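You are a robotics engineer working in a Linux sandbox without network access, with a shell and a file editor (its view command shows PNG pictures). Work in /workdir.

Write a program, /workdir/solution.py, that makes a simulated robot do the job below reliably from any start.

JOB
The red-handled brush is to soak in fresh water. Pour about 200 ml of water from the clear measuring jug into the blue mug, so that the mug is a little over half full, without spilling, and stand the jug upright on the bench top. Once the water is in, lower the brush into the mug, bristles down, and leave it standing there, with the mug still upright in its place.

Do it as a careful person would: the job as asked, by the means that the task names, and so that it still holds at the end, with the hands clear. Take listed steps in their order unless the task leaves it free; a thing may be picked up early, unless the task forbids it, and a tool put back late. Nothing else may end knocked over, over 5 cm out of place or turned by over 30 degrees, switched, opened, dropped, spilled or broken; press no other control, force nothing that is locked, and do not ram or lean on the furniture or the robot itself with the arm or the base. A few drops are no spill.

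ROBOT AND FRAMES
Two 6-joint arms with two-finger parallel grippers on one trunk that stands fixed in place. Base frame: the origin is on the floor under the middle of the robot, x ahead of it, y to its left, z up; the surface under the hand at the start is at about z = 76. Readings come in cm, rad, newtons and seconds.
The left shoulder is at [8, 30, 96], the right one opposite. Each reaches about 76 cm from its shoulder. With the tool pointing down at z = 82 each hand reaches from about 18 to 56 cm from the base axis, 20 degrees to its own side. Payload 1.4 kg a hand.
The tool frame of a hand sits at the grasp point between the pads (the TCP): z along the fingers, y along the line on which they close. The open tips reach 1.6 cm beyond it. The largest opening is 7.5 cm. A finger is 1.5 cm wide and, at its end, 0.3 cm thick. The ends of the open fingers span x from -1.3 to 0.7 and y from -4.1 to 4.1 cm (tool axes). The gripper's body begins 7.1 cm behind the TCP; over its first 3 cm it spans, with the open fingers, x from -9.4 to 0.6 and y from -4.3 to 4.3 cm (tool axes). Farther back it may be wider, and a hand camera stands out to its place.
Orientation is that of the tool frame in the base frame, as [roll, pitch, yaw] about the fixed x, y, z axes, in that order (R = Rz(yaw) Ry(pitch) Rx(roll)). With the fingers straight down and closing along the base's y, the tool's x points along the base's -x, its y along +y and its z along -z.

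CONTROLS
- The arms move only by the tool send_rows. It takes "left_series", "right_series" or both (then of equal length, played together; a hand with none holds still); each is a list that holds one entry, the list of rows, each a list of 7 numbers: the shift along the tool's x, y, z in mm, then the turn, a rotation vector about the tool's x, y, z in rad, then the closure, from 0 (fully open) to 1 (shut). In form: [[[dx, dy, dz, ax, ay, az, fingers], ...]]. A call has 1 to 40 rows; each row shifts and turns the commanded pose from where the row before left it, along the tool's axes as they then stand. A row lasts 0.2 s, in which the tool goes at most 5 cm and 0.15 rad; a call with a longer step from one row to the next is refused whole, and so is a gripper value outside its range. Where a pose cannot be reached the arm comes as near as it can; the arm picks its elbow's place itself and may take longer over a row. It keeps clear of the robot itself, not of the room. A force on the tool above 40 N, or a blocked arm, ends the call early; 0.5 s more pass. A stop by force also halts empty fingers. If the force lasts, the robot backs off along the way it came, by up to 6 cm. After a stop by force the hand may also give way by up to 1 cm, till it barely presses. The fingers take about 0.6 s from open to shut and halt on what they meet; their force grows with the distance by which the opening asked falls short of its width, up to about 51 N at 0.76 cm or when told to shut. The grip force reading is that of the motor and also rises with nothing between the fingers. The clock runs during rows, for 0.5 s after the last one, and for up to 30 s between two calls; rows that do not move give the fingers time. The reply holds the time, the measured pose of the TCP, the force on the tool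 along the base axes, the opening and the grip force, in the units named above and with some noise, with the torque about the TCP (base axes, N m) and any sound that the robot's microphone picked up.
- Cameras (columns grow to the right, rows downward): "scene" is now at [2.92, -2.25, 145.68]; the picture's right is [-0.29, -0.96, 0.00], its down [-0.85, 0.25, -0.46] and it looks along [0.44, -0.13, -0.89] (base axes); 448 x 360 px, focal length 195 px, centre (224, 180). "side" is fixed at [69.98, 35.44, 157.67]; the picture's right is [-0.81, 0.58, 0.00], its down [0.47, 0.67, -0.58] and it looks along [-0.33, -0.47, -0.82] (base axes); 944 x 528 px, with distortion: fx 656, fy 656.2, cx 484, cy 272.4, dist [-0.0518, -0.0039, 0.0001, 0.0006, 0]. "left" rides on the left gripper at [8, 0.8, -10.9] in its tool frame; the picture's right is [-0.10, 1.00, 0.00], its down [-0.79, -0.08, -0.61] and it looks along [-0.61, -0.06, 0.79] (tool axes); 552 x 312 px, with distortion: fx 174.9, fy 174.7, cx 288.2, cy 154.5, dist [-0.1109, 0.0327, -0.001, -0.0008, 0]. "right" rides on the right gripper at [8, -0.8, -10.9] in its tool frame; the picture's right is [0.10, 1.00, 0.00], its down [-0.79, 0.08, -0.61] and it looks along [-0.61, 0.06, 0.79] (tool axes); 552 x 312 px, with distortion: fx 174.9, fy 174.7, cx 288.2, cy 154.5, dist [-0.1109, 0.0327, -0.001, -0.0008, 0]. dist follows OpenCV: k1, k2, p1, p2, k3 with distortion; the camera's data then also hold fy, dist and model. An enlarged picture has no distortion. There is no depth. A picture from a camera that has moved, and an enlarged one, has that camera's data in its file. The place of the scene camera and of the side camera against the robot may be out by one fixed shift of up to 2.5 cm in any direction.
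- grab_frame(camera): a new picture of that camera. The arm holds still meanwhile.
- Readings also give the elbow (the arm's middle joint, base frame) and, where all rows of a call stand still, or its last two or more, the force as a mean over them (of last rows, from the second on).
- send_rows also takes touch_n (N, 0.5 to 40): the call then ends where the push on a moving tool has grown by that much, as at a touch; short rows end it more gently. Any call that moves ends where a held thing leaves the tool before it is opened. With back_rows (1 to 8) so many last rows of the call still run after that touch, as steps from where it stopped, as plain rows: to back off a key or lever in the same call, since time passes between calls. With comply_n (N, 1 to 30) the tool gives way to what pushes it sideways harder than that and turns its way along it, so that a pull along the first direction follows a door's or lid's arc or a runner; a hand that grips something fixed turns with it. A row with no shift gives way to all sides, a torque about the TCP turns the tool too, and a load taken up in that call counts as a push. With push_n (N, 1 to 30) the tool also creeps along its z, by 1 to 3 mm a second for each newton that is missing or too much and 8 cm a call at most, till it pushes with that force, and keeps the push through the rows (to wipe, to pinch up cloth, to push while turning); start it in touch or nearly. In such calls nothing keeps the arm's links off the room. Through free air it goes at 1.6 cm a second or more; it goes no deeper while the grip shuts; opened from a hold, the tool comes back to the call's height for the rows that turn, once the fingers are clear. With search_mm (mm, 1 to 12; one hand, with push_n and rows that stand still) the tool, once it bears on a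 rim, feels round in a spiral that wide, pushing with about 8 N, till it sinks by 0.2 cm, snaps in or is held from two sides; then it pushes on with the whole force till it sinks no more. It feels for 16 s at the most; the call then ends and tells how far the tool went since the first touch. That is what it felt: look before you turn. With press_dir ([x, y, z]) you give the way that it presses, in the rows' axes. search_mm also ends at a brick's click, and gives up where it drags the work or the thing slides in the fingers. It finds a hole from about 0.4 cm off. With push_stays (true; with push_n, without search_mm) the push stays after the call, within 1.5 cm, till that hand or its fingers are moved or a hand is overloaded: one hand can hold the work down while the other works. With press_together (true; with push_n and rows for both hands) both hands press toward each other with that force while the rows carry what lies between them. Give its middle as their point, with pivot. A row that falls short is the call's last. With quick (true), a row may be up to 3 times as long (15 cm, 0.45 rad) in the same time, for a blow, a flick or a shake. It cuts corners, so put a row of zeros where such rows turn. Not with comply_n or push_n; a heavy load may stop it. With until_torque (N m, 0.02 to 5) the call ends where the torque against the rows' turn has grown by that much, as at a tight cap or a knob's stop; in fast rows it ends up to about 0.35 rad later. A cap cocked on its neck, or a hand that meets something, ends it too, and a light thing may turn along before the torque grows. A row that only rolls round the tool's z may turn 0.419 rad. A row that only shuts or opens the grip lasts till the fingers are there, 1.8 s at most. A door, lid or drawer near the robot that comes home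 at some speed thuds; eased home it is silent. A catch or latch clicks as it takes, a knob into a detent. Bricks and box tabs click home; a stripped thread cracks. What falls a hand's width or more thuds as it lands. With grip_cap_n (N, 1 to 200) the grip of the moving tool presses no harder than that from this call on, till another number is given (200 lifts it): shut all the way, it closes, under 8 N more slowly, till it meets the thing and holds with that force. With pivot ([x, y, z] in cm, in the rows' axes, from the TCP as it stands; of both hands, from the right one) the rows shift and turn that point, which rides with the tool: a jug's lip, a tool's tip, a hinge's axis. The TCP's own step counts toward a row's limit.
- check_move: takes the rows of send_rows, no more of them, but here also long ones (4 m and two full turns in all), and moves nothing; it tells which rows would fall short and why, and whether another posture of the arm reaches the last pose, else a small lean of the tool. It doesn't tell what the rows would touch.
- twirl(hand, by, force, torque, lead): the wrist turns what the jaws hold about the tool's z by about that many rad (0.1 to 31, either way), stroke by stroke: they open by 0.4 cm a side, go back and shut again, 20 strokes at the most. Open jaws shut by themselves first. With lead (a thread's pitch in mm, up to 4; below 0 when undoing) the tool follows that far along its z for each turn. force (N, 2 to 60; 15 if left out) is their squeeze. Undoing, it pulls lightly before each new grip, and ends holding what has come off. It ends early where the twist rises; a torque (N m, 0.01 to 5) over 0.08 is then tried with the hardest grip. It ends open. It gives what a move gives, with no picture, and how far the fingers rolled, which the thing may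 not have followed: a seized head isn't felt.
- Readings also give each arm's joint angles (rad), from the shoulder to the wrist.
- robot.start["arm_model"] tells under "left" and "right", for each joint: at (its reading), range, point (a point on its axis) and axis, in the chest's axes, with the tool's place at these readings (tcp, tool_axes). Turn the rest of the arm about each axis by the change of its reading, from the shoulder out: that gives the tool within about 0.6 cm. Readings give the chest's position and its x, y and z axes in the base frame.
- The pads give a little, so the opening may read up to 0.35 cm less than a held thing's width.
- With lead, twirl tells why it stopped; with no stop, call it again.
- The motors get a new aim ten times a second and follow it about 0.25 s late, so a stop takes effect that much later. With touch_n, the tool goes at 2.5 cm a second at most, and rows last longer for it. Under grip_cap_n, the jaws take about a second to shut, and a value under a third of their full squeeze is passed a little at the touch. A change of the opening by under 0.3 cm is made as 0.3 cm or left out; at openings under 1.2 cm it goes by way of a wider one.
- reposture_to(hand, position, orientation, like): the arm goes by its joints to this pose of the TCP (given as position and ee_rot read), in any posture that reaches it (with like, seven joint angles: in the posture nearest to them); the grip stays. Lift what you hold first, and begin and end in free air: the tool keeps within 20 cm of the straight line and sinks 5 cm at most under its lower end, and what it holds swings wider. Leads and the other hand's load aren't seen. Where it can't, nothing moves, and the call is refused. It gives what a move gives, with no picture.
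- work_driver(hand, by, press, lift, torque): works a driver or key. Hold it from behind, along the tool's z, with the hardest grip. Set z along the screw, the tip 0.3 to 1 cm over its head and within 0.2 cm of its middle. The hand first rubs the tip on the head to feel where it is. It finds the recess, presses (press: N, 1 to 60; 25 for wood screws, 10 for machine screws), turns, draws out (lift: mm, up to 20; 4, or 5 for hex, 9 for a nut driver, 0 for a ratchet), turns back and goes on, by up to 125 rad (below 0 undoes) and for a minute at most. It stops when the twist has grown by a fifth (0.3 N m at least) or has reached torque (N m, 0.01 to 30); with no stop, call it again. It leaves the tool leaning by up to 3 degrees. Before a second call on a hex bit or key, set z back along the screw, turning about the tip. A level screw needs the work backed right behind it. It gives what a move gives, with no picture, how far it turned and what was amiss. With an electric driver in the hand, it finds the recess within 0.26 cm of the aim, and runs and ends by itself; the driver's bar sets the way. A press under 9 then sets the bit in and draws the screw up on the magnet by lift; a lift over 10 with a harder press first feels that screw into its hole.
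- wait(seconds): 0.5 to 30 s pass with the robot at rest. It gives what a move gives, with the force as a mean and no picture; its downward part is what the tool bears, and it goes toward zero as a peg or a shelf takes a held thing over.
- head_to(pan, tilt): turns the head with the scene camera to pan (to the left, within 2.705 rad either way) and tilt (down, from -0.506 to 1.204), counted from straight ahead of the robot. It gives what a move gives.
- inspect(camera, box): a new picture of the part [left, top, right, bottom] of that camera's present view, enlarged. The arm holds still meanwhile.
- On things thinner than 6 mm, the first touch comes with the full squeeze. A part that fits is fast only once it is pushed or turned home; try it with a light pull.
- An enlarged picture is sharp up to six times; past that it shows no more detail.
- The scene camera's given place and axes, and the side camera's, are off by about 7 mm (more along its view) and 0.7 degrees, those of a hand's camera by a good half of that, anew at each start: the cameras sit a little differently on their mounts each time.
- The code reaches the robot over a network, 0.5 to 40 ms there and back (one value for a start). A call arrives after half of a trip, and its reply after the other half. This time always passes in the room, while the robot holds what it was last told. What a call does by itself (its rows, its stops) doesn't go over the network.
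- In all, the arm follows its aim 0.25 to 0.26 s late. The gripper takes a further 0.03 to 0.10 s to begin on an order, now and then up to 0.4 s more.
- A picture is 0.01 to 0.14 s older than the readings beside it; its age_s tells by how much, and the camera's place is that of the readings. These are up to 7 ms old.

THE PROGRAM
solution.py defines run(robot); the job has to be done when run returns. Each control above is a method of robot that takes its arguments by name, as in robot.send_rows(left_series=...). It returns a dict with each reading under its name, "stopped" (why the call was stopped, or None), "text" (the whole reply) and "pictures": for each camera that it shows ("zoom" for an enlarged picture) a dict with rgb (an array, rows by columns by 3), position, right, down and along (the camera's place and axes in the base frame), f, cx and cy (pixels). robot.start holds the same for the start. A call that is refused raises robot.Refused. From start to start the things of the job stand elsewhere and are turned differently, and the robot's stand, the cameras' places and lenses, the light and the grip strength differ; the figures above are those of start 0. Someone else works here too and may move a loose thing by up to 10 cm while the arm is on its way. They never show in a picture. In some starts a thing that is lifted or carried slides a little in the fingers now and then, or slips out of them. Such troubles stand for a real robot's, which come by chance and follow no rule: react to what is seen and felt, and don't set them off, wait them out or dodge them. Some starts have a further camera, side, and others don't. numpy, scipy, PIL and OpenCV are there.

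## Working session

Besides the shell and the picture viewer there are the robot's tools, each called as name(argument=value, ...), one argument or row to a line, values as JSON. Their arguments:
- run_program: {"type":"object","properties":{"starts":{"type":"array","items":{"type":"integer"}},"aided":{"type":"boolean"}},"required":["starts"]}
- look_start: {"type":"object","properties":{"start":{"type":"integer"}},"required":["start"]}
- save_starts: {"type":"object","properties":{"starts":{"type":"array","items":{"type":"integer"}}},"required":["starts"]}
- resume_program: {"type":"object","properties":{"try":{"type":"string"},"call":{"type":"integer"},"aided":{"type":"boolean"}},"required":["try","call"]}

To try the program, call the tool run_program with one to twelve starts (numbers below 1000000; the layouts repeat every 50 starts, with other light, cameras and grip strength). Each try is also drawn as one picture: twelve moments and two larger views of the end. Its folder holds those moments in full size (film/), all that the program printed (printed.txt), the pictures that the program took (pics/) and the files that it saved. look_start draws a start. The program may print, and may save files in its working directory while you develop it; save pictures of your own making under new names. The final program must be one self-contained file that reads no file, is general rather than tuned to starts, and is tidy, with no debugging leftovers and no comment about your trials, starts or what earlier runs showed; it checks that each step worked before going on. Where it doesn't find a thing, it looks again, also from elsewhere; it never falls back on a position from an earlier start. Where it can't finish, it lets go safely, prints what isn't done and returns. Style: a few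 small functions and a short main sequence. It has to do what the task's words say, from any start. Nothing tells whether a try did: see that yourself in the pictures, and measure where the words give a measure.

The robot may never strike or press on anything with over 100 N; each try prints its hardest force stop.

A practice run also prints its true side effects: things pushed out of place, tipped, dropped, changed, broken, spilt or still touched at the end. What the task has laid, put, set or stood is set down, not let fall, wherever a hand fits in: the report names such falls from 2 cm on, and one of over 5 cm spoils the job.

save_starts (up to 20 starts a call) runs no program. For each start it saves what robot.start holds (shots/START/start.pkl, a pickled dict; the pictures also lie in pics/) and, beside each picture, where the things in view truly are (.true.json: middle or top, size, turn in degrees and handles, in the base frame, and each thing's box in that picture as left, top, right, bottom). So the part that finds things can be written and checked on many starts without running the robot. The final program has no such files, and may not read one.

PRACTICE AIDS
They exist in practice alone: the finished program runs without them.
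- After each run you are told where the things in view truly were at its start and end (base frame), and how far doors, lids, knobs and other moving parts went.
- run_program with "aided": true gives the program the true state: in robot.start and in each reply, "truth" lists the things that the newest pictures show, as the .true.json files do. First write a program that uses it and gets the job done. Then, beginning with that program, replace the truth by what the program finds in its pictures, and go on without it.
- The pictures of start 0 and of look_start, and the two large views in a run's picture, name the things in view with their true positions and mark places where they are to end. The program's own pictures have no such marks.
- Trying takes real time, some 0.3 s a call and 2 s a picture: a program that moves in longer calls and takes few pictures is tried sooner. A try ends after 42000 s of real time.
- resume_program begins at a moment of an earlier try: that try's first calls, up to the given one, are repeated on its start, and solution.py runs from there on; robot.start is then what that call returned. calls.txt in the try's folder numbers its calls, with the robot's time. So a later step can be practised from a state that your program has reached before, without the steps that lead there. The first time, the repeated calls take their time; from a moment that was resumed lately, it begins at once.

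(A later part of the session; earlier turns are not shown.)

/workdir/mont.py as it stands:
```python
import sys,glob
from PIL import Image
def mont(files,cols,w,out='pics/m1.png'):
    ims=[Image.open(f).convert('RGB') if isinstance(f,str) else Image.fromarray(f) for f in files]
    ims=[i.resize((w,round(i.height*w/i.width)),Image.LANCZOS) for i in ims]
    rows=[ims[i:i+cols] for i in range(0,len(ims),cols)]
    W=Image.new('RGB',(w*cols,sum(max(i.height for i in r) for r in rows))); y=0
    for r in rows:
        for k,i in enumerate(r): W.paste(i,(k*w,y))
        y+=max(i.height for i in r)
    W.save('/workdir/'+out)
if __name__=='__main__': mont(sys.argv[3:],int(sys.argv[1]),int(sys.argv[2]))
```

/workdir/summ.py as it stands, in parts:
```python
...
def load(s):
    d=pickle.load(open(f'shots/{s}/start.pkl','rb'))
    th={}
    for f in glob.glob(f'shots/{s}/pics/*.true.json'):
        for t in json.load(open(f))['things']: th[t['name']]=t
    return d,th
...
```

View /workdir/pics/m1.png

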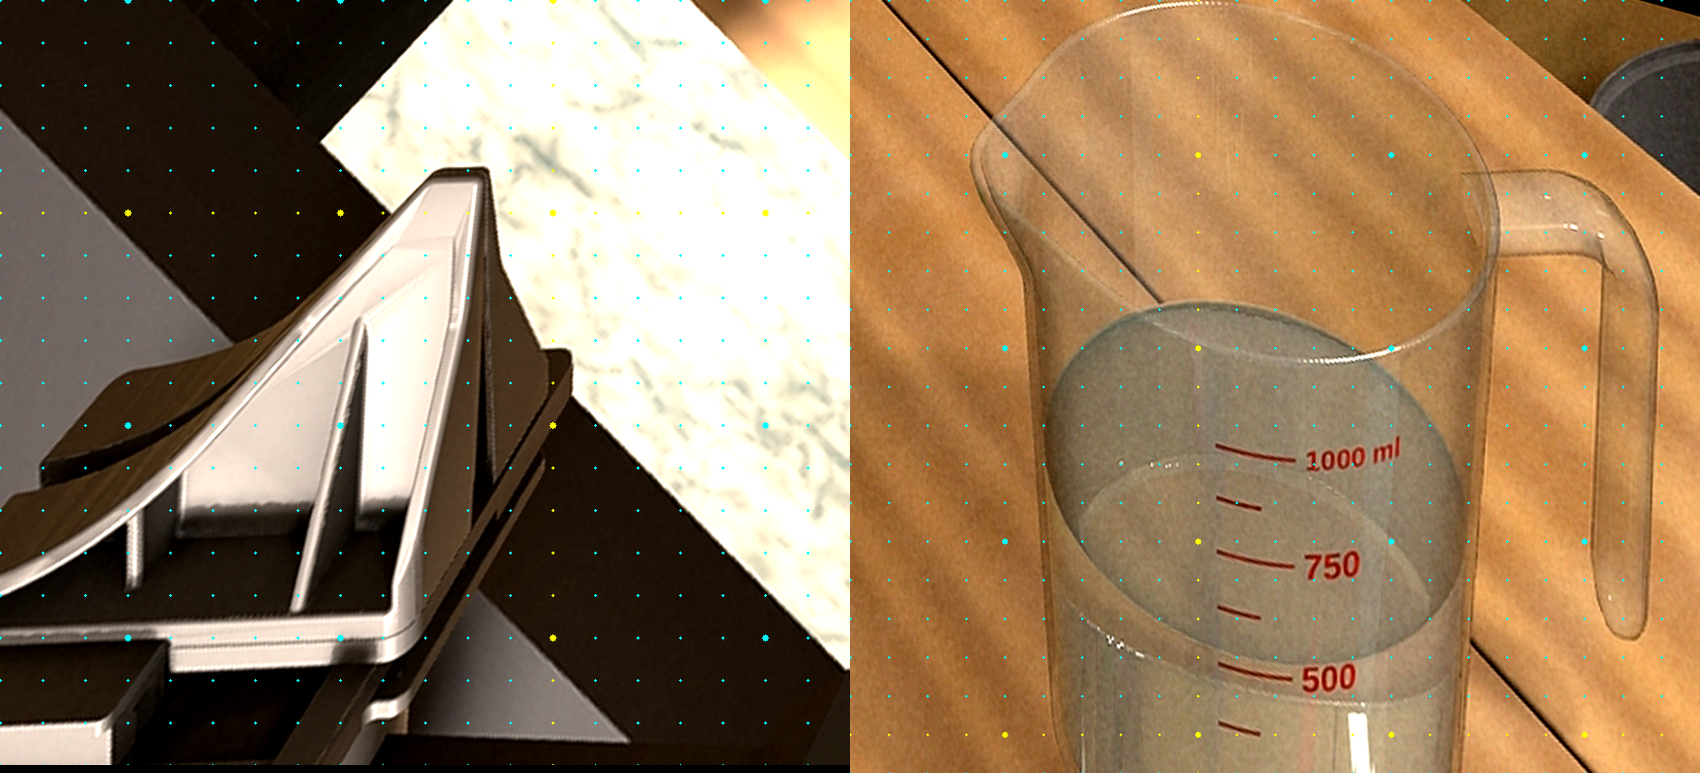

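```bash
cd /workdir; ls; ls dev; cat dev/lib0.py; cat dev/plan0.py; cat dev/lib1.py
```

```text
dev
fitshape.py
mk.sh
mont.py
pics
runs
shots
solution.py
start0
summ.py
t1.py
v1.py
e1.py
e2.py
e3.py
e4.py
e5.py
lib0.py
lib1.py
plan0.py
import numpy as np, pickle, json, time, cv2
from scipy.spatial.transform import Rotation as Rot, Slerp
np.set_printoptions(precision=2,suppress=True,linewidth=200)
UP=np.array([0,0,1.]); rad=np.radians; deg=np.degrees
def rot(axis,a): return Rot.from_rotvec(np.array(axis,float)/np.linalg.norm(axis)*a).as_matrix()
def az(a): return np.array([np.cos(a),np.sin(a),0.])
def wrap(a): return (a+np.pi)%(2*np.pi)-np.pi
def pose(R,p):
    T=np.eye(4); T[:3,:3]=R; T[:3,3]=p; return T
def frame(z,y,p):
    z=np.array(z,float); z/=np.linalg.norm(z); y=np.array(y,float); y=y-z*(y@z); y/=np.linalg.norm(y)
    return pose(np.column_stack([np.cross(y,z),y,z]),p)
def shift(T,d):
    T=T.copy(); T[:3,3]+=d; return T
inv=np.linalg.inv
LO=np.array([-2.5,-1.536,0.035,-1.536,-1.536,-2.059]); HI=np.array([2.5,2.059,3.054,1.536,1.536,2.059])
def ik(T,side):
    x,y,z,p=T[:3,0],T[:3,1],T[:3,2],T[:3,3]
    W=p-4.35*x-16.66*z-[6,30*side,96]
    a=np.arctan2(W[1],W[0]); B=rot(UP,-a); x,z,W=B@x,B@z,B@W
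    wy=np.arcsin(np.clip(z[1],-1,1)); ph=np.arctan2(z[0],z[2]); ph=ph+2*np.pi if ph<-1 else ph
    r,h=W[0]-2-7.38*np.sin(ph),W[2]-7.38*np.cos(ph)
    c=(r*r+h*h-26.4**2-25.23**2)/(2*26.4*25.23)
    b=np.arccos(np.clip(c,-1,1))
    q2=np.arctan2(r,h)-np.arctan2(25.23*np.sin(b),26.4+25.23*np.cos(b)); q3=b+0.24
    y0=np.array([-np.sin(wy)*np.sin(ph),np.cos(wy),-np.sin(wy)*np.cos(ph)])
    q=np.array([a,q2,q3,ph-q2-q3,wy,np.arctan2(x@y0,x@np.cross(y0,z))])
    return q,min((q-LO).min(),(HI-q).min(),(51.63-np.hypot(r,h))/10)
def fk(q,side):
    a,q2,q3,q4,wy,ro=q; ph=q2+q3+q4
    d=lambda t:np.array([np.sin(t),0,np.cos(t)])
    W=[2,0,0]+26.4*d(q2)+25.23*d(q2+q3-.24)+7.38*d(ph)
    z=np.cos(wy)*d(ph)+[0,np.sin(wy),0]; y0=-np.sin(wy)*d(ph)+[0,np.cos(wy),0]
    x=np.cos(ro)*np.cross(y0,z)+np.sin(ro)*y0
    B=rot(UP,a)
    return pose(B@np.column_stack([x,np.cross(z,x),z]),B@(W+4.35*x+16.66*z)+[6,30*side,96])
class Arm:
    def __init__(s,robot,name):
        s.robot,s.name,s.side=robot,name,1 if name=='left' else -1
        s.read(robot.start); s.cmd=s.T.copy(); s.grip=0.
    def read(s,r):
        s.r=r; s.T=pose(Rot.from_euler('xyz',r[s.name+'_ee_rot']).as_matrix(),r[s.name+'_position'])
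        s.width=r[s.name+'_gripper_width']; s.F=np.array(r[s.name+'_wrist_force']); s.M=np.array(r[s.name+'_moment'])
    def send(s,poses,**kw):
        for i in range(0,len(poses),40):
            rows=[]
            for T in poses[i:i+40]:
                D=inv(s.cmd)@T; rows.append([*map(float,D[:3,3]*10),*map(float,Rot.from_matrix(D[:3,:3]).as_rotvec()),float(s.grip)]); s.cmd=T
            r=s.robot.send_rows(**{s.name+'_series':[rows]},**kw); s.read(r)
            if r['stopped'] or 'out of reach' in r['text']:
                print('STOP',r['stopped'],[l for l in r['text'].split('\n') if 'out of reach' in l]); s.cmd=s.T.copy(); return False
        return True
    def line(s,T,v=2.,w=.08,**kw):
        A=s.cmd; rv=Rot.from_matrix(T[:3,:3]@A[:3,:3].T).as_rotvec(); d=T[:3,3]-A[:3,3]
        n=int(np.ceil(1.5*max(np.linalg.norm(d)/v,np.linalg.norm(rv)/w,1)))
        u=np.arange(1,n+1)/n; u=u*u*(3-2*u)
        return s.send([pose(Rot.from_rotvec(rv*t).as_matrix()@A[:3,:3],A[:3,3]+d*t) for t in u],**kw)
    def joint(s,T,v=3.,w=.1,**kw):
        q0,_=ik(s.cmd,s.side); q1,m=ik(T,s.side)
        if m<0: print('margin',m,q1)
        P=[fk(q0+(q1-q0)*t,s.side) for t in np.linspace(0,1,21)]
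        c=max(max(np.linalg.norm(b[:3,3]-a[:3,3])/v,Rot.from_matrix(a[:3,:3].T@b[:3,:3]).magnitude()/w) for a,b in zip(P,P[1:]))*20
        n=int(np.ceil(1.5*max(c,1))); u=np.arange(1,n+1)/n; u=u*u*(3-2*u)
        return s.send([fk(q0+(q1-q0)*t,s.side) for t in u],**kw)
    def settle(s,T,n=2):
        for i in range(n):
            E=pose(T[:3,:3]@s.T[:3,:3].T@s.cmd[:3,:3],s.cmd[:3,3]+T[:3,3]-s.T[:3,3])
            if np.linalg.norm(T[:3,3]-s.T[:3,3])<.2 and Rot.from_matrix(T[:3,:3]@s.T[:3,:3].T).magnitude()<.015: break
            s.line(E)
    def close(s,g,**kw):
        s.grip=g; s.send([s.cmd]*1,**kw)
    def err(s): return s.T[:3,3]-s.cmd[:3,3], deg(Rot.from_matrix(s.T[:3,:3]@s.cmd[:3,:3].T).as_rotvec())
def proj(p,X):
    d=np.atleast_2d(X)-p['position']; z=d@p['along']; x,y=d@p['right']/z,d@p['down']/z
    if p.get('dist') is not None:
        k1,k2,p1,p2,k3=p['dist']; r2=x*x+y*y; k=1+k1*r2+k2*r2*r2+k3*r2**3
        x,y=x*k+2*p1*x*y+p2*(r2+2*x*x),y*k+p1*(r2+2*y*y)+2*p2*x*y
    return np.column_stack([p['cx']+p['f']*x,p['cy']+p.get('fy',p['f'])*y])
def zoom(robot,cam,p,X,size):
    u,v=proj(p,X)[0]; H,W=p['rgb'].shape[:2]; h=size/2*p['f']/((np.array(X)-p['position'])@p['along']); w=h*W/H
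    box=[int(max(0,u-w)),int(max(0,v-h)),int(min(W,u+w)),int(min(H,v+h))]
    return robot.inspect(camera=cam,box=box)
def truth(r): return {t['name']:t for t in r['truth']}
KP=np.array([80,80,80,10,10,10.])
def sag(q,side,com,kg):
    """joint offsets that carry a weight whose centre is com in the tool frame"""
    h=lambda q:(fk(q,side)@[*com,1])[2]
    h0=h(q)
    return np.array([0]+[(h(q+1e-4*e)-h0)/1e-4 for e in np.eye(6)[1:]])*.0981*kg/KP
LIP=np.array([-7.0,0,14.5])
def grasp(phi,flip,beta,depth=2.3):
    n=az(np.pi+phi); y=flip*n; t=np.cross(y,-UP)
    return frame(-UP*np.cos(beta)-t*np.sin(beta),y,n*5.75+UP*(14.5-depth))
def pour_pose(mug,psi,tilt,back=1.3):
    R=rot(UP,psi+np.pi)@rot([0,1,0],-tilt); a=deg(tilt)
    b=np.interp(a,[0,25,40],[9,5,back]); h=np.interp(a,[0,25,42,60],[8.5,8,6.3,4.3])
    return pose(R,np.array([mug[0],mug[1],85.5+h])-b*az(psi)-R@LIP)
def pour_pose(mug,psi,tilt,back=.7):
    R=rot(UP,psi+np.pi)@rot([0,1,0],-tilt); a=deg(tilt)
    h=np.interp(a,[0,25,38,47,60],[17,12,7.,5.2,3.8])
    return pose(R,np.array([mug[0],mug[1],85.5+h])-back*az(psi)-R@LIP)
def segdist(P,a,b):
    t=np.clip((P-a)@(b-a)/((b-a)@(b-a)),0,1); return np.linalg.norm(P-a-t[:,None]*(b-a),axis=1).min()
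def sight(T,side,mug):
    q=ik(T,side)[0]; d=lambda t:rot(UP,q[0])@np.array([np.sin(t),0,np.cos(t)])
    S=np.array([6,30*side,96])+2*az(q[0]); E=S+26.4*d(q[1]); J4=E+25.23*d(q[1]+q[2]-.24); W=J4+7.38*d(q[1:4].sum())
    t=lambda *p:(T@[*p,1])[:3]
    P=np.linspace([mug[0],mug[1],85.5],[4,0,147],40)
    return min(segdist(P,a,b)-r for a,b,r in[(E,J4,4.5),(J4,W,5),(W,t(-4.4,0,-9),5.5),(t(-4.4,0,-9),t(0,0,0),2.5),(t(8,0,-11),t(0,0,-11),1.5)])-3.5
def tj(r,n='measuring jug'): return truth(r).get(n,{})
def truepose(t,guess):
    from scipy.optimize import least_squares
    def f(x):
        R=Rot.from_rotvec(x[3:]).as_matrix()@guess[:3,:3]; p=x[:3]
        return np.r_[(p+R@[1.55,0,7.25]-t['centre'])/.04,(p+R@[9.62,0,8.0]-t['handles'][0])/.04,(deg(np.arccos(R[2,2]))-t['tilt'])/.4,x[3:]/.1]
    x=least_squares(f,np.r_[guess[:3,3],0,0,0]+1e-3).x
    return pose(Rot.from_rotvec(x[3:]).as_matrix()@guess[:3,:3],x[:3])
class LArm(Arm):
    kg=0; com=np.zeros(3); bias=np.zeros(6)
    def comp(s,T,kg=None):
        q,m=ik(T,s.side); return fk(q+sag(q,s.side,s.com,s.kg if kg is None else kg)+s.bias,s.side)
    def path(s,Ts): s.des=Ts[-1]; return s.send([s.comp(T) for T in Ts])
    def go(s,T,v=1.5,w=.05):
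        A=s.des; rv=Rot.from_matrix(T[:3,:3]@A[:3,:3].T).as_rotvec(); d=T[:3,3]-A[:3,3]
        n=int(np.ceil(1.5*max(np.linalg.norm(d)/v,np.linalg.norm(rv)/w,1))); u=np.arange(1,n+1)/n; u=u*u*(3-2*u)
        return s.path([pose(Rot.from_rotvec(rv*t).as_matrix()@A[:3,:3],A[:3,3]+d*t) for t in u])
    def ramp(s,kg):
        s.send([s.comp(s.des,k) for k in np.linspace(s.kg,kg,6)[1:]]); s.kg=kg
    def fix(s):
        s.bias=s.bias+ik(s.des,s.side)[0]-ik(s.T,s.side)[0]; s.path([s.des]*2)
LOG=[]
def show(tag,A,G):
    t=tj(A.r); Jr=A.T@inv(G); Jt=truepose(t,Jr); qm=ik(A.T,A.side)[0]
    LOG.append((tag,qm,ik(A.cmd,A.side)[0],A.T,G,Jt,t))
    print(tag,'t%.0f w%.2f'%(A.r['time'],A.width),'qerr',deg(qm-ik(A.des,A.side)[0]).round(1),'tilt %.1f/%d'%(deg(np.arccos(Jr[2,2])),t['tilt']),'lip',((Jt-Jr)@[*LIP,1])[:3].round(1),'rot',deg(Rot.from_matrix(Jr[:3,:3].T@Jt[:3,:3]).as_rotvec()).round(0),'Fz',A.F[2],{k:v for k,v in t.items() if k not in('name','size','centre','yaw','tilt','handles','foot_top_z')})
```

```bash
cd /workdir; cat dev/e5.py; cat dev/e4.py; cat fitshape.py; cat summ.py; cat mk.sh; ls runs | tail -30
```

```text
def sidegrip(gam,deep,z):
    d=np.array([0,np.cos(gam),-np.sin(gam)])
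    return frame(d,[-1,0,0],np.array([9.62,0,z])+deep*d)
def backgrip(gam,deep,z):
    d=np.array([-np.cos(gam),0,-np.sin(gam)])
    return frame(d,[0,-1,0],np.array([9.62,0,z])+deep*d)
def run(robot):
    s=robot.start; sd=s['pictures']['side']
    R=LArm(robot,'right'); R.line(shift(R.cmd,[0,0,8]))
    R.des=R.cmd; side=tj(R.r)['yaw']<0; first=True
    for gam,deep,z in ((20,3.5,9),(40,3,9),(20,2.2,9)) if side else ((10,1.7,12.8),(30,1.8,12),(20,1.8,9),(60,2.5,10.5)):
        j=tj(R.r); y=rad(j['yaw']); J=pose(rot(UP,y),np.array([*j['centre'][:2],76])-1.55*az(y))
        G=(sidegrip if side else backgrip)(rad(gam),deep,z); R.com=(inv(G)@[-.5,0,4.5,1])[:3]; R.bias=R.bias*0
        print('---',gam,deep,z,ik(J@G,-1))
        op=1-2.4/7.5 if side else .3
        pre=shift(J@G,-(5+deep)*(J@G)[:3,2]); R.grip=op
        if first: R.joint(shift(pre,[-3,0,10])); first=False
        R.joint(pre); R.des=pre; R.fix(); R.go(J@G); R.fix(); show('at',R,G)
        R.close(1); show('closed',R,G)
        R.bias=R.bias*0; R.ramp(.62); R.go(shift(J@G,[0,0,4])); show('lifted',R,G)
        zoom(robot,'side',sd,J[:3,3]+[0,0,13],30)
        if R.width<.1: R.kg=0; R.close(op); R.line(pre); continue
        robot.grab_frame(camera='right')
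        R.read(robot.wait(seconds=5)); show('waited',R,G)
        C=shift(J,[0,0,10])@pose(rot([0,1,0],-rad(25)),[0,0,0])
        R.go(C@G); show('25',R,G)
        R.go(shift(J@G,[0,0,4])); show('back',R,G); R.go(J@G); R.bias=R.bias*0; R.ramp(0); R.close(op); R.go(pre)
def tj(r,n='measuring jug'): return truth(r).get(n,{})
def truepose(t,guess):
    from scipy.optimize import least_squares
    def f(x):
        R=Rot.from_rotvec(x[3:]).as_matrix()@guess[:3,:3]; p=x[:3]
        return np.r_[(p+R@[1.55,0,7.25]-t['centre'])/.04,(p+R@[9.62,0,8.0]-t['handles'][0])/.04,(deg(np.arccos(R[2,2]))-t['tilt'])/.4,x[3:]/.1]
    x=least_squares(f,np.r_[guess[:3,3],0,0,0]+1e-3).x
    return pose(Rot.from_rotvec(x[3:]).as_matrix()@guess[:3,:3],x[:3])
class LArm(Arm):
    kg=0; com=np.zeros(3); bias=np.zeros(6)
    def comp(s,T,kg=None):
        q,m=ik(T,s.side); return fk(q+sag(q,s.side,s.com,s.kg if kg is None else kg)+s.bias,s.side)
    def path(s,Ts): s.des=Ts[-1]; return s.send([s.comp(T) for T in Ts])
    def go(s,T,v=1.5,w=.05):
        A=s.des; rv=Rot.from_matrix(T[:3,:3]@A[:3,:3].T).as_rotvec(); d=T[:3,3]-A[:3,3]
        n=int(np.ceil(1.5*max(np.linalg.norm(d)/v,np.linalg.norm(rv)/w,1))); u=np.arange(1,n+1)/n; u=u*u*(3-2*u)
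        return s.path([pose(Rot.from_rotvec(rv*t).as_matrix()@A[:3,:3],A[:3,3]+d*t) for t in u])
    def ramp(s,kg):
        s.send([s.comp(s.des,k) for k in np.linspace(s.kg,kg,6)[1:]]); s.kg=kg
    def fix(s):
        s.bias=s.bias+ik(s.des,s.side)[0]-ik(s.T,s.side)[0]; s.path([s.des]*2)
LOG=[]
def show(tag,A,G):
    t=tj(A.r); Jr=A.T@inv(G); Jt=truepose(t,Jr); qm=ik(A.T,A.side)[0]
    LOG.append((tag,qm,ik(A.cmd,A.side)[0],A.T,G,Jt,t))
    print(tag,'t%.0f w%.2f'%(A.r['time'],A.width),'qerr',deg(qm-ik(A.des,A.side)[0]).round(1),'tilt %.1f/%d'%(deg(np.arccos(Jr[2,2])),t['tilt']),'lip',((Jt-Jr)@[*LIP,1])[:3].round(1),'rot',deg(Rot.from_matrix(Jr[:3,:3].T@Jt[:3,:3]).as_rotvec()).round(0),'Fz',A.F[2],{k:v for k,v in t.items() if k not in('name','size','centre','yaw','tilt','handles','foot_top_z')})
def run(robot):
    s=robot.start; th=truth(s)
    L,R=Arm(robot,'left'),LArm(robot,'right')
    j,m=th['measuring jug'],th['mug']; y=rad(j['yaw'])
    J=pose(rot(UP,y),np.array([*j['centre'][:2],76])-1.55*az(y)); M=np.array(m['centre'])-1.9*az(rad(m['yaw']))
    G=grasp(rad(130),-1,rad(45),1.8); R.com=(inv(G)@[-.5,0,4.5,1])[:3]
    R.line(shift(R.cmd,[0,0,8]))
    robot.head_to(pan=-0.05,tilt=0.9); p=robot.grab_frame(camera='scene')['pictures']['scene']; sd=s['pictures']['side']
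    R.joint(shift(J@G,[0,0,7])); R.des=R.cmd; R.fix()
    R.go(J@G); R.fix(); show('at',R,G)
    R.close(1); show('closed',R,G)
    R.bias=R.bias*0; R.ramp(.62); R.go(shift(J@G,[0,0,4])); show('lifted',R,G)
    zoom(robot,'side',sd,J[:3,3]+[0,0,13],30)
    psi=rad(110)
    R.go(pour_pose(M,psi,0)@G); show('near',R,G)
    R.path([pour_pose(M,psi,rad(a))@G for a in np.linspace(0,40,21)[1:]]); show('40',R,G); R.fix(); show('40',R,G)
    a0=40
    for a in range(42,61,2):
        R.path([pour_pose(M,psi,rad(a))@G for a in np.linspace(a0,a,4)[1:]]); a0=a; show(str(a),R,G)
        if 'sound' in R.r['text'] or 'hear' in R.r['text']: print(R.r['text'][-300:])
        zoom(robot,'scene',p,[M[0],M[1]-2,87],18)
        if a in(50,54): zoom(robot,'side',sd,[M[0],M[1]-3,88],28)
        R.read(robot.wait(seconds=2))
    print(tj(R.r,'mug'))
    R.path([pour_pose(M,psi,rad(a))@G for a in np.linspace(a0,0,25)[1:]]); show('0',R,G)
    R.go(shift(J@G,[0,0,4])); R.fix(); R.go(J@G); R.bias=R.bias*0; R.ramp(0); show('down',R,G); R.close(0); R.go(shift(J@G,[0,0,7]))
    zoom(robot,'scene',p,[M[0],M[1],82],14); zoom(robot,'scene',p,J[:3,3]+[0,0,7],26)
    pickle.dump(LOG,open('log.pkl','wb'))
import pickle,numpy as np,cv2,sys
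sys.path.insert(0,'dev'); from lib0 import *
from scipy.optimize import least_squares
from mont import mont
A=np.linspace(-np.pi,np.pi,72,endpoint=False)
def ring(r,z): return np.column_stack([r*np.cos(A),r*np.sin(A),z+0*A])
def layers(p,J,lev,sh):
    rb,e,w,dz,hx,hz,ht,hw,hb=sh
    S=2
    def px(X): return np.round(((proj(p,X@J[:3,:3].T+J[:3,3])+p.get('o',0))*S+.5*(S-1))*16).astype(np.int32)
    def hull(*X):
        m=np.zeros((360*S,448*S),np.uint8); cv2.fillConvexPoly(m,cv2.convexHull(px(np.vstack(X))),255,cv2.LINE_AA,4); return m
    b=np.exp(-(wrap(A-np.pi)/w)**2); rim=ring(5.95+e*b,14.5-dz*b); r=lambda z:rb+(6-rb)*z/14.5
    body=np.maximum(hull(ring(rb,0),ring(6,14.5)),hull(ring(r(10),10),rim))
    water=hull(ring(rb-.15,.3),ring(r(lev)-.15,lev))
    sec=lambda c,n:np.array(c)+ht*np.cos(A[::6,None])*n+hw*np.sin(A[::6,None])*[0,1,0]
    path=[sec([5.7,0,hz+.3],np.array([0,0,1])),sec([hx-1.3,0,hz],np.array([0,0,1])),sec([hx-.3,0,hz-.5],np.array([.7,0,.7])),sec([hx,0,hz-1.5],np.array([1,0,0])),sec([hx-.2,0,hb],np.array([1,0,0]))]
    hd=np.max([hull(a,b) for a,b in zip(path,path[1:])],0)
    line=np.zeros_like(body); cv2.polylines(line,[px(rim)],True,255,3,cv2.LINE_AA,4)
    out=[body,hull(rim),water,hd,line]
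    return [cv2.GaussianBlur(cv2.resize(m,(224,180),interpolation=cv2.INTER_AREA).astype(np.float32)/255,(0,0),.8) for m in out]
def chroma(p):
    f=cv2.GaussianBlur(cv2.resize(p['rgb'].astype(np.float32),(224,180),interpolation=cv2.INTER_AREA),(0,0),.8)+4
    c=np.log(f[...,0]/f[...,2]); green=np.log(f[...,1]/f[...,0])>.12; blue=c<-.3
    ok=cv2.dilate((green|blue).astype(np.uint8),np.ones((9,9)))==0
    return c/np.median(c),ok
def res(p,c,ok,x,sh):
    Ls=layers(p,pose(rot(UP,x[3]),x[:3]),x[4],sh)
    M=np.column_stack([l[ok] for l in Ls]+[np.ones(ok.sum())]).astype(float); k=np.linalg.solve(M.T@M,M.T@c[ok])
    return M@k-c[ok],k,Ls
def jac(f,x,h):
    return np.column_stack([(f(x+np.eye(len(x))[i]*h[i])-f(x-np.eye(len(x))[i]*h[i]))/(2*h[i]) for i in range(len(x))])
if __name__=='__main__':
    D=[];sh=np.array([5.1,1.0,.35,.0,9.6,12.3,.55,.9,3.8])
    for s in range(12):
        d=pickle.load(open(f'runs/007_start{s}/data.pkl','rb')); j=d['truth']['measuring jug']; y=rad(j['yaw'])
        p=d['measuring jug']; c,ok=chroma(p); D.append([p,c,ok,np.array([*(np.array([*j['centre'][:2],76])-1.6*az(y)),y,6.]),j])
    for it in range(4):
        H=0;g=0
        for d in D:
            p,c,ok,x,j=d
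            f=lambda x:res(p,c,ok,x,sh)[0]
            if it==0:
                x=min((x+[a,b,0,0,0] for a in(-3,-1.5,0,1.5,3) for b in(-3,-1.5,0,1.5,3)),key=lambda x:(f(x)**2).sum())
                for k in range(6):
                    g_=lambda u:f(np.array([u[0],u[1],76,x[3],u[2]])); u=x[[0,1,4]]
                    x[[0,1,4]]=u-np.linalg.lstsq(jac(g_,u,[.3]*3),g_(u),rcond=None)[0]
            for k in range(3): x=x-np.linalg.lstsq(jac(f,x,[.08,.08,.08,.02,.1]),f(x),rcond=None)[0]
            d[3]=x
            Jm=jac(lambda u:res(p,c,ok,u[:5],u[5:])[0],np.r_[x,sh],[.08,.08,.08,.02,.1]+[.08,.1,.04,.1,.1,.1,.08,.08,.15])
            Js=Jm[:,5:]-Jm[:,:5]@np.linalg.lstsq(Jm[:,:5],Jm[:,5:],rcond=None)[0]
            H=H+Js.T@Js; g=g+Js.T@f(x)
        sh=sh-np.linalg.solve(H,g); print(sh)
    ims=[]
    for p,c,ok,x,j in D:
        r,k,Ls=res(p,c,ok,x,sh); y=rad(j['yaw'])
        print(x[:3]-(np.array([*j['centre'][:2],76])-1.6*az(y)),'yaw err %.1f'%deg(x[3]-y),'lev %.2f'%x[4],k,'rms %.3f'%r.std())
        im=np.zeros(c.shape); im[ok]=r; ims.append(np.dstack([np.clip(128+im*600,0,255).astype(np.uint8)]*3))
    mont(ims,4,336)
import json,pickle,glob,sys,os,numpy as np
def load(s):
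    d=pickle.load(open(f'shots/{s}/start.pkl','rb'))
    th={}
    for f in glob.glob(f'shots/{s}/pics/*.true.json'):
        for t in json.load(open(f))['things']: th[t['name']]=t
    return d,th
if __name__=='__main__':
  for s in sorted(int(x) for x in os.listdir('shots')):
    d,th=load(s)
    j,m,b,t=[th.get(n) for n in('measuring jug','mug','dusting brush','wooden bench top')]
    f=lambda o:'%5.1f %5.1f %4d'%(o['centre'][0],o['centre'][1],o['yaw']) if o else None
    print(s,'side' in d['pictures'],'| jug',f(j),'| mug',f(m),'| brush',f(b),'| bench',t['top'][:2],'| R',np.round(d['right_position']),'L',np.round(d['left_position']), j['size'],m['size'])
#!/bin/sh
cd /workdir/dev; cat "$@" > ../solution.py
004_start0
005_start2
006_start0
007_start0
007_start1
007_start10
007_start11
007_start2
007_start3
007_start4
007_start5
007_start6
007_start7
007_start8
007_start9
008_start49
009_start16
010_start16
010_start8
```

View /workdir/start0/pics/000_side.png

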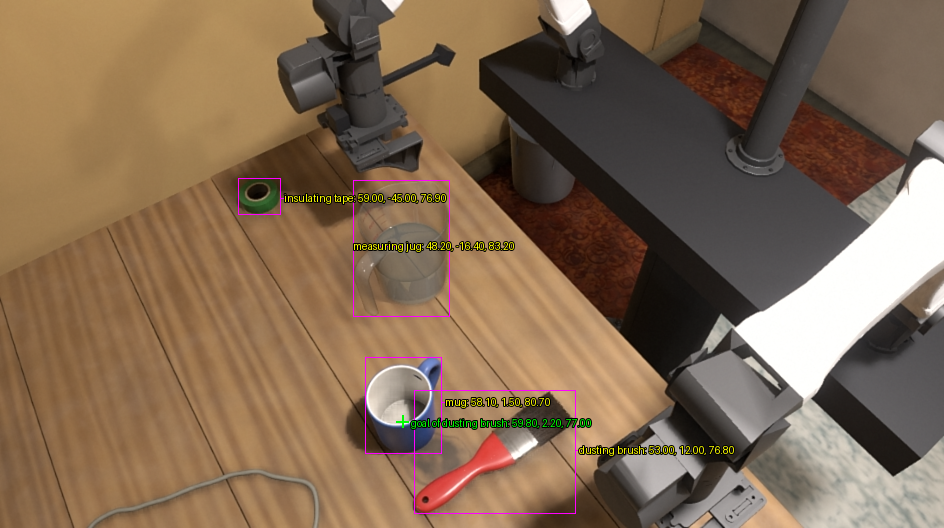

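```bash
cd /workdir; python3 - <<'E'
from summ import load
import numpy as np
for s in range(50):
    d,th=load(s)
    j,m,b,t=[th.get(n) for n in('measuring jug','mug','dusting brush','wooden bench top')]
    az=lambda a:np.array([np.cos(np.radians(a)),np.sin(np.radians(a))])
    J=np.array(j['centre'][:2])-1.55*az(j['yaw']); M=np.array(m['centre'][:2])-1.9*az(m['yaw'])
    print(s,'J %.0f %.0f %d|M %.0f %.0f %d|B %.0f %.0f %d|T %.0f %.0f'%(*J,j['yaw'],*M,m['yaw'],*b['centre'][:2],b['yaw'],*t['top'][:2]))
E
```

```text
0 J 47 -17 23|M 60 2 -159|B 53 12 -180|T 73 25
1 J 60 -25 163|M 52 0 135|B 48 17 -180|T 68 30
2 J 43 -13 62|M 64 3 119|B 53 17 -180|T 73 30
3 J 61 -23 88|M 59 2 35|B 58 18 -176|T 78 35
4 J 57 -16 143|M 50 9 88|B 41 16 -91|T 73 35
5 J 44 -18 -115|M 51 4 -152|B 53 17 -180|T 73 30
6 J 39 -28 17|M 61 1 -73|B 39 1 -163|T 68 25
7 J 50 -25 -142|M 72 9 171|B 53 5 -75|T 78 30
8 J 63 -20 166|M 56 7 102|B 53 22 -180|T 73 35
9 J 41 -12 102|M 63 -8 -85|B 48 12 -180|T 68 25
10 J 59 -25 -37|M 66 -4 -141|B 48 7 -9|T 73 25
11 J 53 -23 151|M 66 -5 100|B 49 5 -42|T 73 30
12 J 53 -22 99|M 62 1 166|B 53 17 -180|T 73 30
13 J 36 -24 -30|M 42 -3 -127|B 48 12 -180|T 68 25
14 J 42 -16 129|M 55 5 -157|B 53 22 -180|T 73 35
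15 J 59 -17 -158|M 55 5 139|B 53 22 -180|T 73 35
16 J 51 -21 -76|M 65 -2 151|B 40 9 -79|T 73 25
17 J 69 -24 -89|M 66 -3 135|B 65 12 -3|T 78 30
18 J 57 -20 67|M 69 10 117|B 48 20 97|T 78 35
19 J 44 -18 -18|M 65 -6 169|B 53 12 -180|T 73 25
20 J 46 -24 1|M 58 5 30|B 52 18 -173|T 73 35
21 J 61 -23 -105|M 58 -2 -85|B 42 22 -89|T 73 30
22 J 62 -20 100|M 64 3 85|B 58 17 -180|T 78 30
23 J 54 -21 167|M 54 -2 114|B 53 12 -180|T 73 25
24 J 42 -29 12|M 45 -7 -175|B 45 8 172|T 68 25
25 J 64 -14 -10|M 49 1 14|B 53 22 -180|T 73 35
26 J 47 -17 -22|M 68 4 109|B 39 13 -179|T 73 30
27 J 53 -16 -21|M 53 -1 52|B 41 20 70|T 73 30
28 J 55 -19 32|M 58 -0 59|B 53 17 -180|T 73 30
29 J 49 -13 -69|M 67 2 -120|B 58 17 -180|T 78 30
30 J 68 -19 88|M 57 5 111|B 45 18 -90|T 73 30
31 J 61 -19 89|M 53 9 -17|B 37 8 -104|T 68 30
32 J 42 -14 -61|M 65 1 50|B 45 11 -143|T 73 35
33 J 61 -26 69|M 55 2 143|B 41 19 97|T 73 30
34 J 60 -24 53|M 64 -1 -47|B 53 17 -180|T 73 30
35 J 67 -22 -19|M 48 2 146|B 41 23 -94|T 73 30
36 J 41 -24 14|M 53 -3 -73|B 43 16 87|T 73 25
37 J 58 -20 14|M 50 2 -29|B 38 21 -96|T 68 35
38 J 68 -24 -114|M 70 3 -61|B 50 1 -127|T 78 25
39 J 56 -21 152|M 64 10 176|B 40 16 19|T 68 35
40 J 53 -15 -145|M 54 6 -150|B 57 18 2|T 78 35
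41 J 42 -18 120|M 51 2 83|B 53 17 -180|T 73 30
42 J 62 -20 141|M 71 10 -74|B 57 5 -84|T 78 30
43 J 61 -28 52|M 71 -6 138|B 51 1 -132|T 78 25
44 J 45 -15 67|M 67 -9 117|B 53 17 -180|T 73 30
45 J 61 -29 103|M 55 -4 92|B 53 12 -180|T 73 25
46 J 51 -19 43|M 55 2 -105|B 44 15 84|T 73 30
47 J 58 -25 -126|M 60 1 -40|B 44 11 80|T 78 25
48 J 53 -17 -141|M 60 4 -74|B 61 14 -177|T 78 30
49 J 53 -19 -70|M 61 -4 104|B 36 12 -113|T 68 25
```

```bash
cd /workdir; ls runs/009_start16/pics runs/010_start16/pics runs/010_start8/pics; cat runs/009_start16/printed.txt | cut -c1-200 | head -40; cat runs/010_start16/printed.txt | cut -c1-200; cat mont.py
```

```text
runs/009_start16/pics:
000_left.json
000_left.png
000_right.json
000_right.png
000_scene.json
000_scene.png
000_side.json
000_side.png
012_zoom.json
012_zoom.png
013_right.json
013_right.png

runs/010_start16/pics:
000_left.json
000_left.png
000_right.json
000_right.png
000_scene.json
000_scene.png
000_side.json
000_side.png
012_zoom.json
012_zoom.png
013_right.json
013_right.png
032_zoom.json
032_zoom.png
044_zoom.json
044_zoom.png
045_right.json
045_right.png

runs/010_start8/pics:
000_left.json
000_left.png
000_right.json
000_right.png
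000_scene.json
000_scene.png
000_side.json
000_side.png
012_zoom.json
012_zoom.png
013_right.json
013_right.png
032_zoom.json
032_zoom.png
033_right.json
033_right.png
052_zoom.json
052_zoom.png
053_right.json
053_right.png
073_zoom.json
073_zoom.png
074_right.json
074_right.png
--- 20 0 9 (array([-0.12,  0.49,  2.36, -0.91,  0.34, -0.13]), np.float64(0.6239212344519165))
at t11 w2.62 qerr [-0.   0.2  0.1  0.2 -0.2  0.2] tilt 0.5/0 lip [-0.2 -0.1  0.1] rot [ 0. -0.  2.] Fz -1.5 {}
closed t12 w0.97 qerr [ 0.   0.3  0.1 -0.  -0.3  0.4] tilt 0.5/0 lip [-0.3 -0.1  0.2] rot [ 0. -0.  3.] Fz 0.5 {}
STOP stopped in row 4 (right hand): the held thing left the tool; the commanded pose is now the measured one []
lifted t15 w0.00 qerr [ 0.  -1.5 -1.1 -4.8  1.5  3. ] tilt 7.2/0 lip [-2.6 -3.1 -7.9] rot [-7.  1. 32.] Fz 0.2 {}
waited t21 w0.00 qerr [-0.  -1.5 -1.1 -4.6  1.5  2.9] tilt 6.9/0 lip [-2.6 -3.1 -7.9] rot [-7.  1. 32.] Fz 0.0 {}
30 t25 w0.00 qerr [-0.4 -1.3 -1.3 -7.7  1.   1.8] tilt 30.3/0 lip [ -2.4  -9.6 -12.1] rot [-2. 30. 34.] Fz -3.3 {}
Traceback (most recent call last):
  File "solution.py", line 156, in run
    R.go(shift(J@G,[0,0,4])); R.fix(); show('back',R,G); R.go(J@G); R.bias=R.bias*0; R.ramp(0); R.close(1-2.6/7.5); R.go(pre)
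                              ~~~~~^^
  File "solution.py", line 130, in fix
    s.bias=s.bias+ik(s.des,s.side)[0]-ik(s.T,s.side)[0]; s.path([s.des]*2)
                                                         ~~~~~~^^^^^^^^^^^
  File "solution.py", line 122, in path
    def path(s,Ts): s.des=Ts[-1]; return s.send([s.comp(T) for T in Ts])
                                         ~~~~~~^^^^^^^^^^^^^^^^^^^^^^^^^
  File "solution.py", line 49, in send
    r=s.robot.send_rows(**{s.name+'_series':[rows]},**kw); s.read(r)
Refused: row 1 steps farther than a row can; nothing moved
--- 20 3.5 9 (array([-0.09,  0.6 ,  2.22, -0.89,  0.31, -0.12]), np.float64(0.6452523755792332))
at t12 w2.42 qerr [-0.1  0.1 -0.  -0.1 -1.1  0.2] tilt 0.2/0 lip [-1.3 -0.9  0.2] rot [ 0.  0. 19.] Fz 2.2 {}
closed t13 w0.97 qerr [ 0.4  0.1 -0.1  0.1  0.5  0.5] tilt 0.6/0 lip [ 3.   0.8 -0.1] rot [-0. -0.  3.] Fz 0.3 {}
lifted t16 w0.97 qerr [0.  1.  0.7 1.  0.  0.3] tilt 2.7/3 lip [ 3.1  1.  -0.7] rot [-1. -1.  2.] Fz -10.0 {}
waited t21 w0.97 qerr [ 0.   1.   0.7  0.8 -0.   0.4] tilt 2.6/3 lip [ 3.1  1.  -0.6] rot [-1. -1.  2.] Fz -9.4 {}
25 t25 w0.99 qerr [-0.2  1.2  1.   0.7  0.1  0.2] tilt 24.6/26 lip [ 2.8  0.4 -1.1] rot [ 1. -2.  3.] Fz -10.2 {}
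back t28 w0.97 qerr [ 0.1 -0.4  0.5  1.7 -0.5 -0.3] tilt 1.8/2 lip [ 2.9  1.  -1. ] rot [ 0. -1.  3.] Fz -5.4 {}
--- 40 3 9 (array([-0.04,  0.66,  1.79, -0.15,  0.24, -0.21]), np.float64(1.2674012295790975))
at t40 w2.33 qerr [-0.3 -0.2 -0.4 -0.5 -0.8  0.1] tilt 1.2/0 lip [-1.9 -1.3 -0.2] rot [-1.  1. 25.] Fz 3.1 {}
closed t42 w0.00 qerr [-0.1  0.3 -0.3 -0.8 -0.1  0.2] tilt 0.8/0 lip [-1.7 -1.3 -0.1] rot [-1.  0. 25.] Fz 2.8 {}
lifted t44 w0.00 qerr [-0.3 -1.1 -1.2 -3.5  2.3  2.2] tilt 6.1/0 lip [-2.5 -1.6 -7.1] rot [-6.  0. 28.] Fz -2.6 {}
--- 20 2.2 9 (array([-0.12,  0.9 ,  1.51, -0.28,  0.87, -0.45]), np.float64(0.6621633255834226))
at t54 w2.40 qerr [-0.   0.1 -0.3  0.2 -0.2 -0.2] tilt 0.3/0 lip [-0.4 -1.  -0. ] rot [ 0.  0. 13.] Fz 2.1 {}
closed t55 w0.97 qerr [ 0.1  0.2 -0.5 -0.1  0.6  0.6] tilt 0.6/1 lip [ 1.1  1.4 -0.3] rot [ 0. -1.  3.] Fz 1.0 {}
lifted t58 w0.97 qerr [-0.1  1.4  0.4  0.7  0.2  0.1] tilt 2.5/3 lip [ 1.2  1.7 -0.7] rot [-2. -1.  3.] Fz -9.3 {}
waited t63 w0.97 qerr [-0.1  1.3  0.4  0.6  0.2  0.1] tilt 2.3/3 lip [ 1.2  1.7 -0.7] rot [-2. -1.  3.] Fz -9.3 {}
25 t66 w0.97 qerr [-0.2  1.4 -0.5  1.2  0.1  0.1] tilt 23.4/24 lip [ 1.2  1.3 -0.6] rot [-1. -0.  3.] Fz -7.3 {}
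back t70 w0.97 qerr [ 0.1 -0.7  0.5  1.1 -0.8 -0.4] tilt 0.9/2 lip [ 1.1  1.7 -0.6] rot [-1. -1.  3.] Fz -4.5 {}
import sys,glob
from PIL import Image
def mont(files,cols,w,out='pics/m1.png'):
    ims=[Image.open(f).convert('RGB') if isinstance(f,str) else Image.fromarray(f) for f in files]
    ims=[i.resize((w,round(i.height*w/i.width)),Image.LANCZOS) for i in ims]
    rows=[ims[i:i+cols] for i in range(0,len(ims),cols)]
    W=Image.new('RGB',(w*cols,sum(max(i.height for i in r) for r in rows))); y=0
    for r in rows:
        for k,i in enumerate(r): W.paste(i,(k*w,y))
        y+=max(i.height for i in r)
    W.save('/workdir/'+out)
if __name__=='__main__': mont(sys.argv[3:],int(sys.argv[1]),int(sys.argv[2]))
```

```bash
cd /workdir; python3 mont.py 2 700 runs/010_start16/pics/012_zoom.png runs/010_start16/pics/013_right.png runs/010_start16/pics/044_zoom.png runs/010_start16/pics/045_right.png
```

```text
(no output)
```

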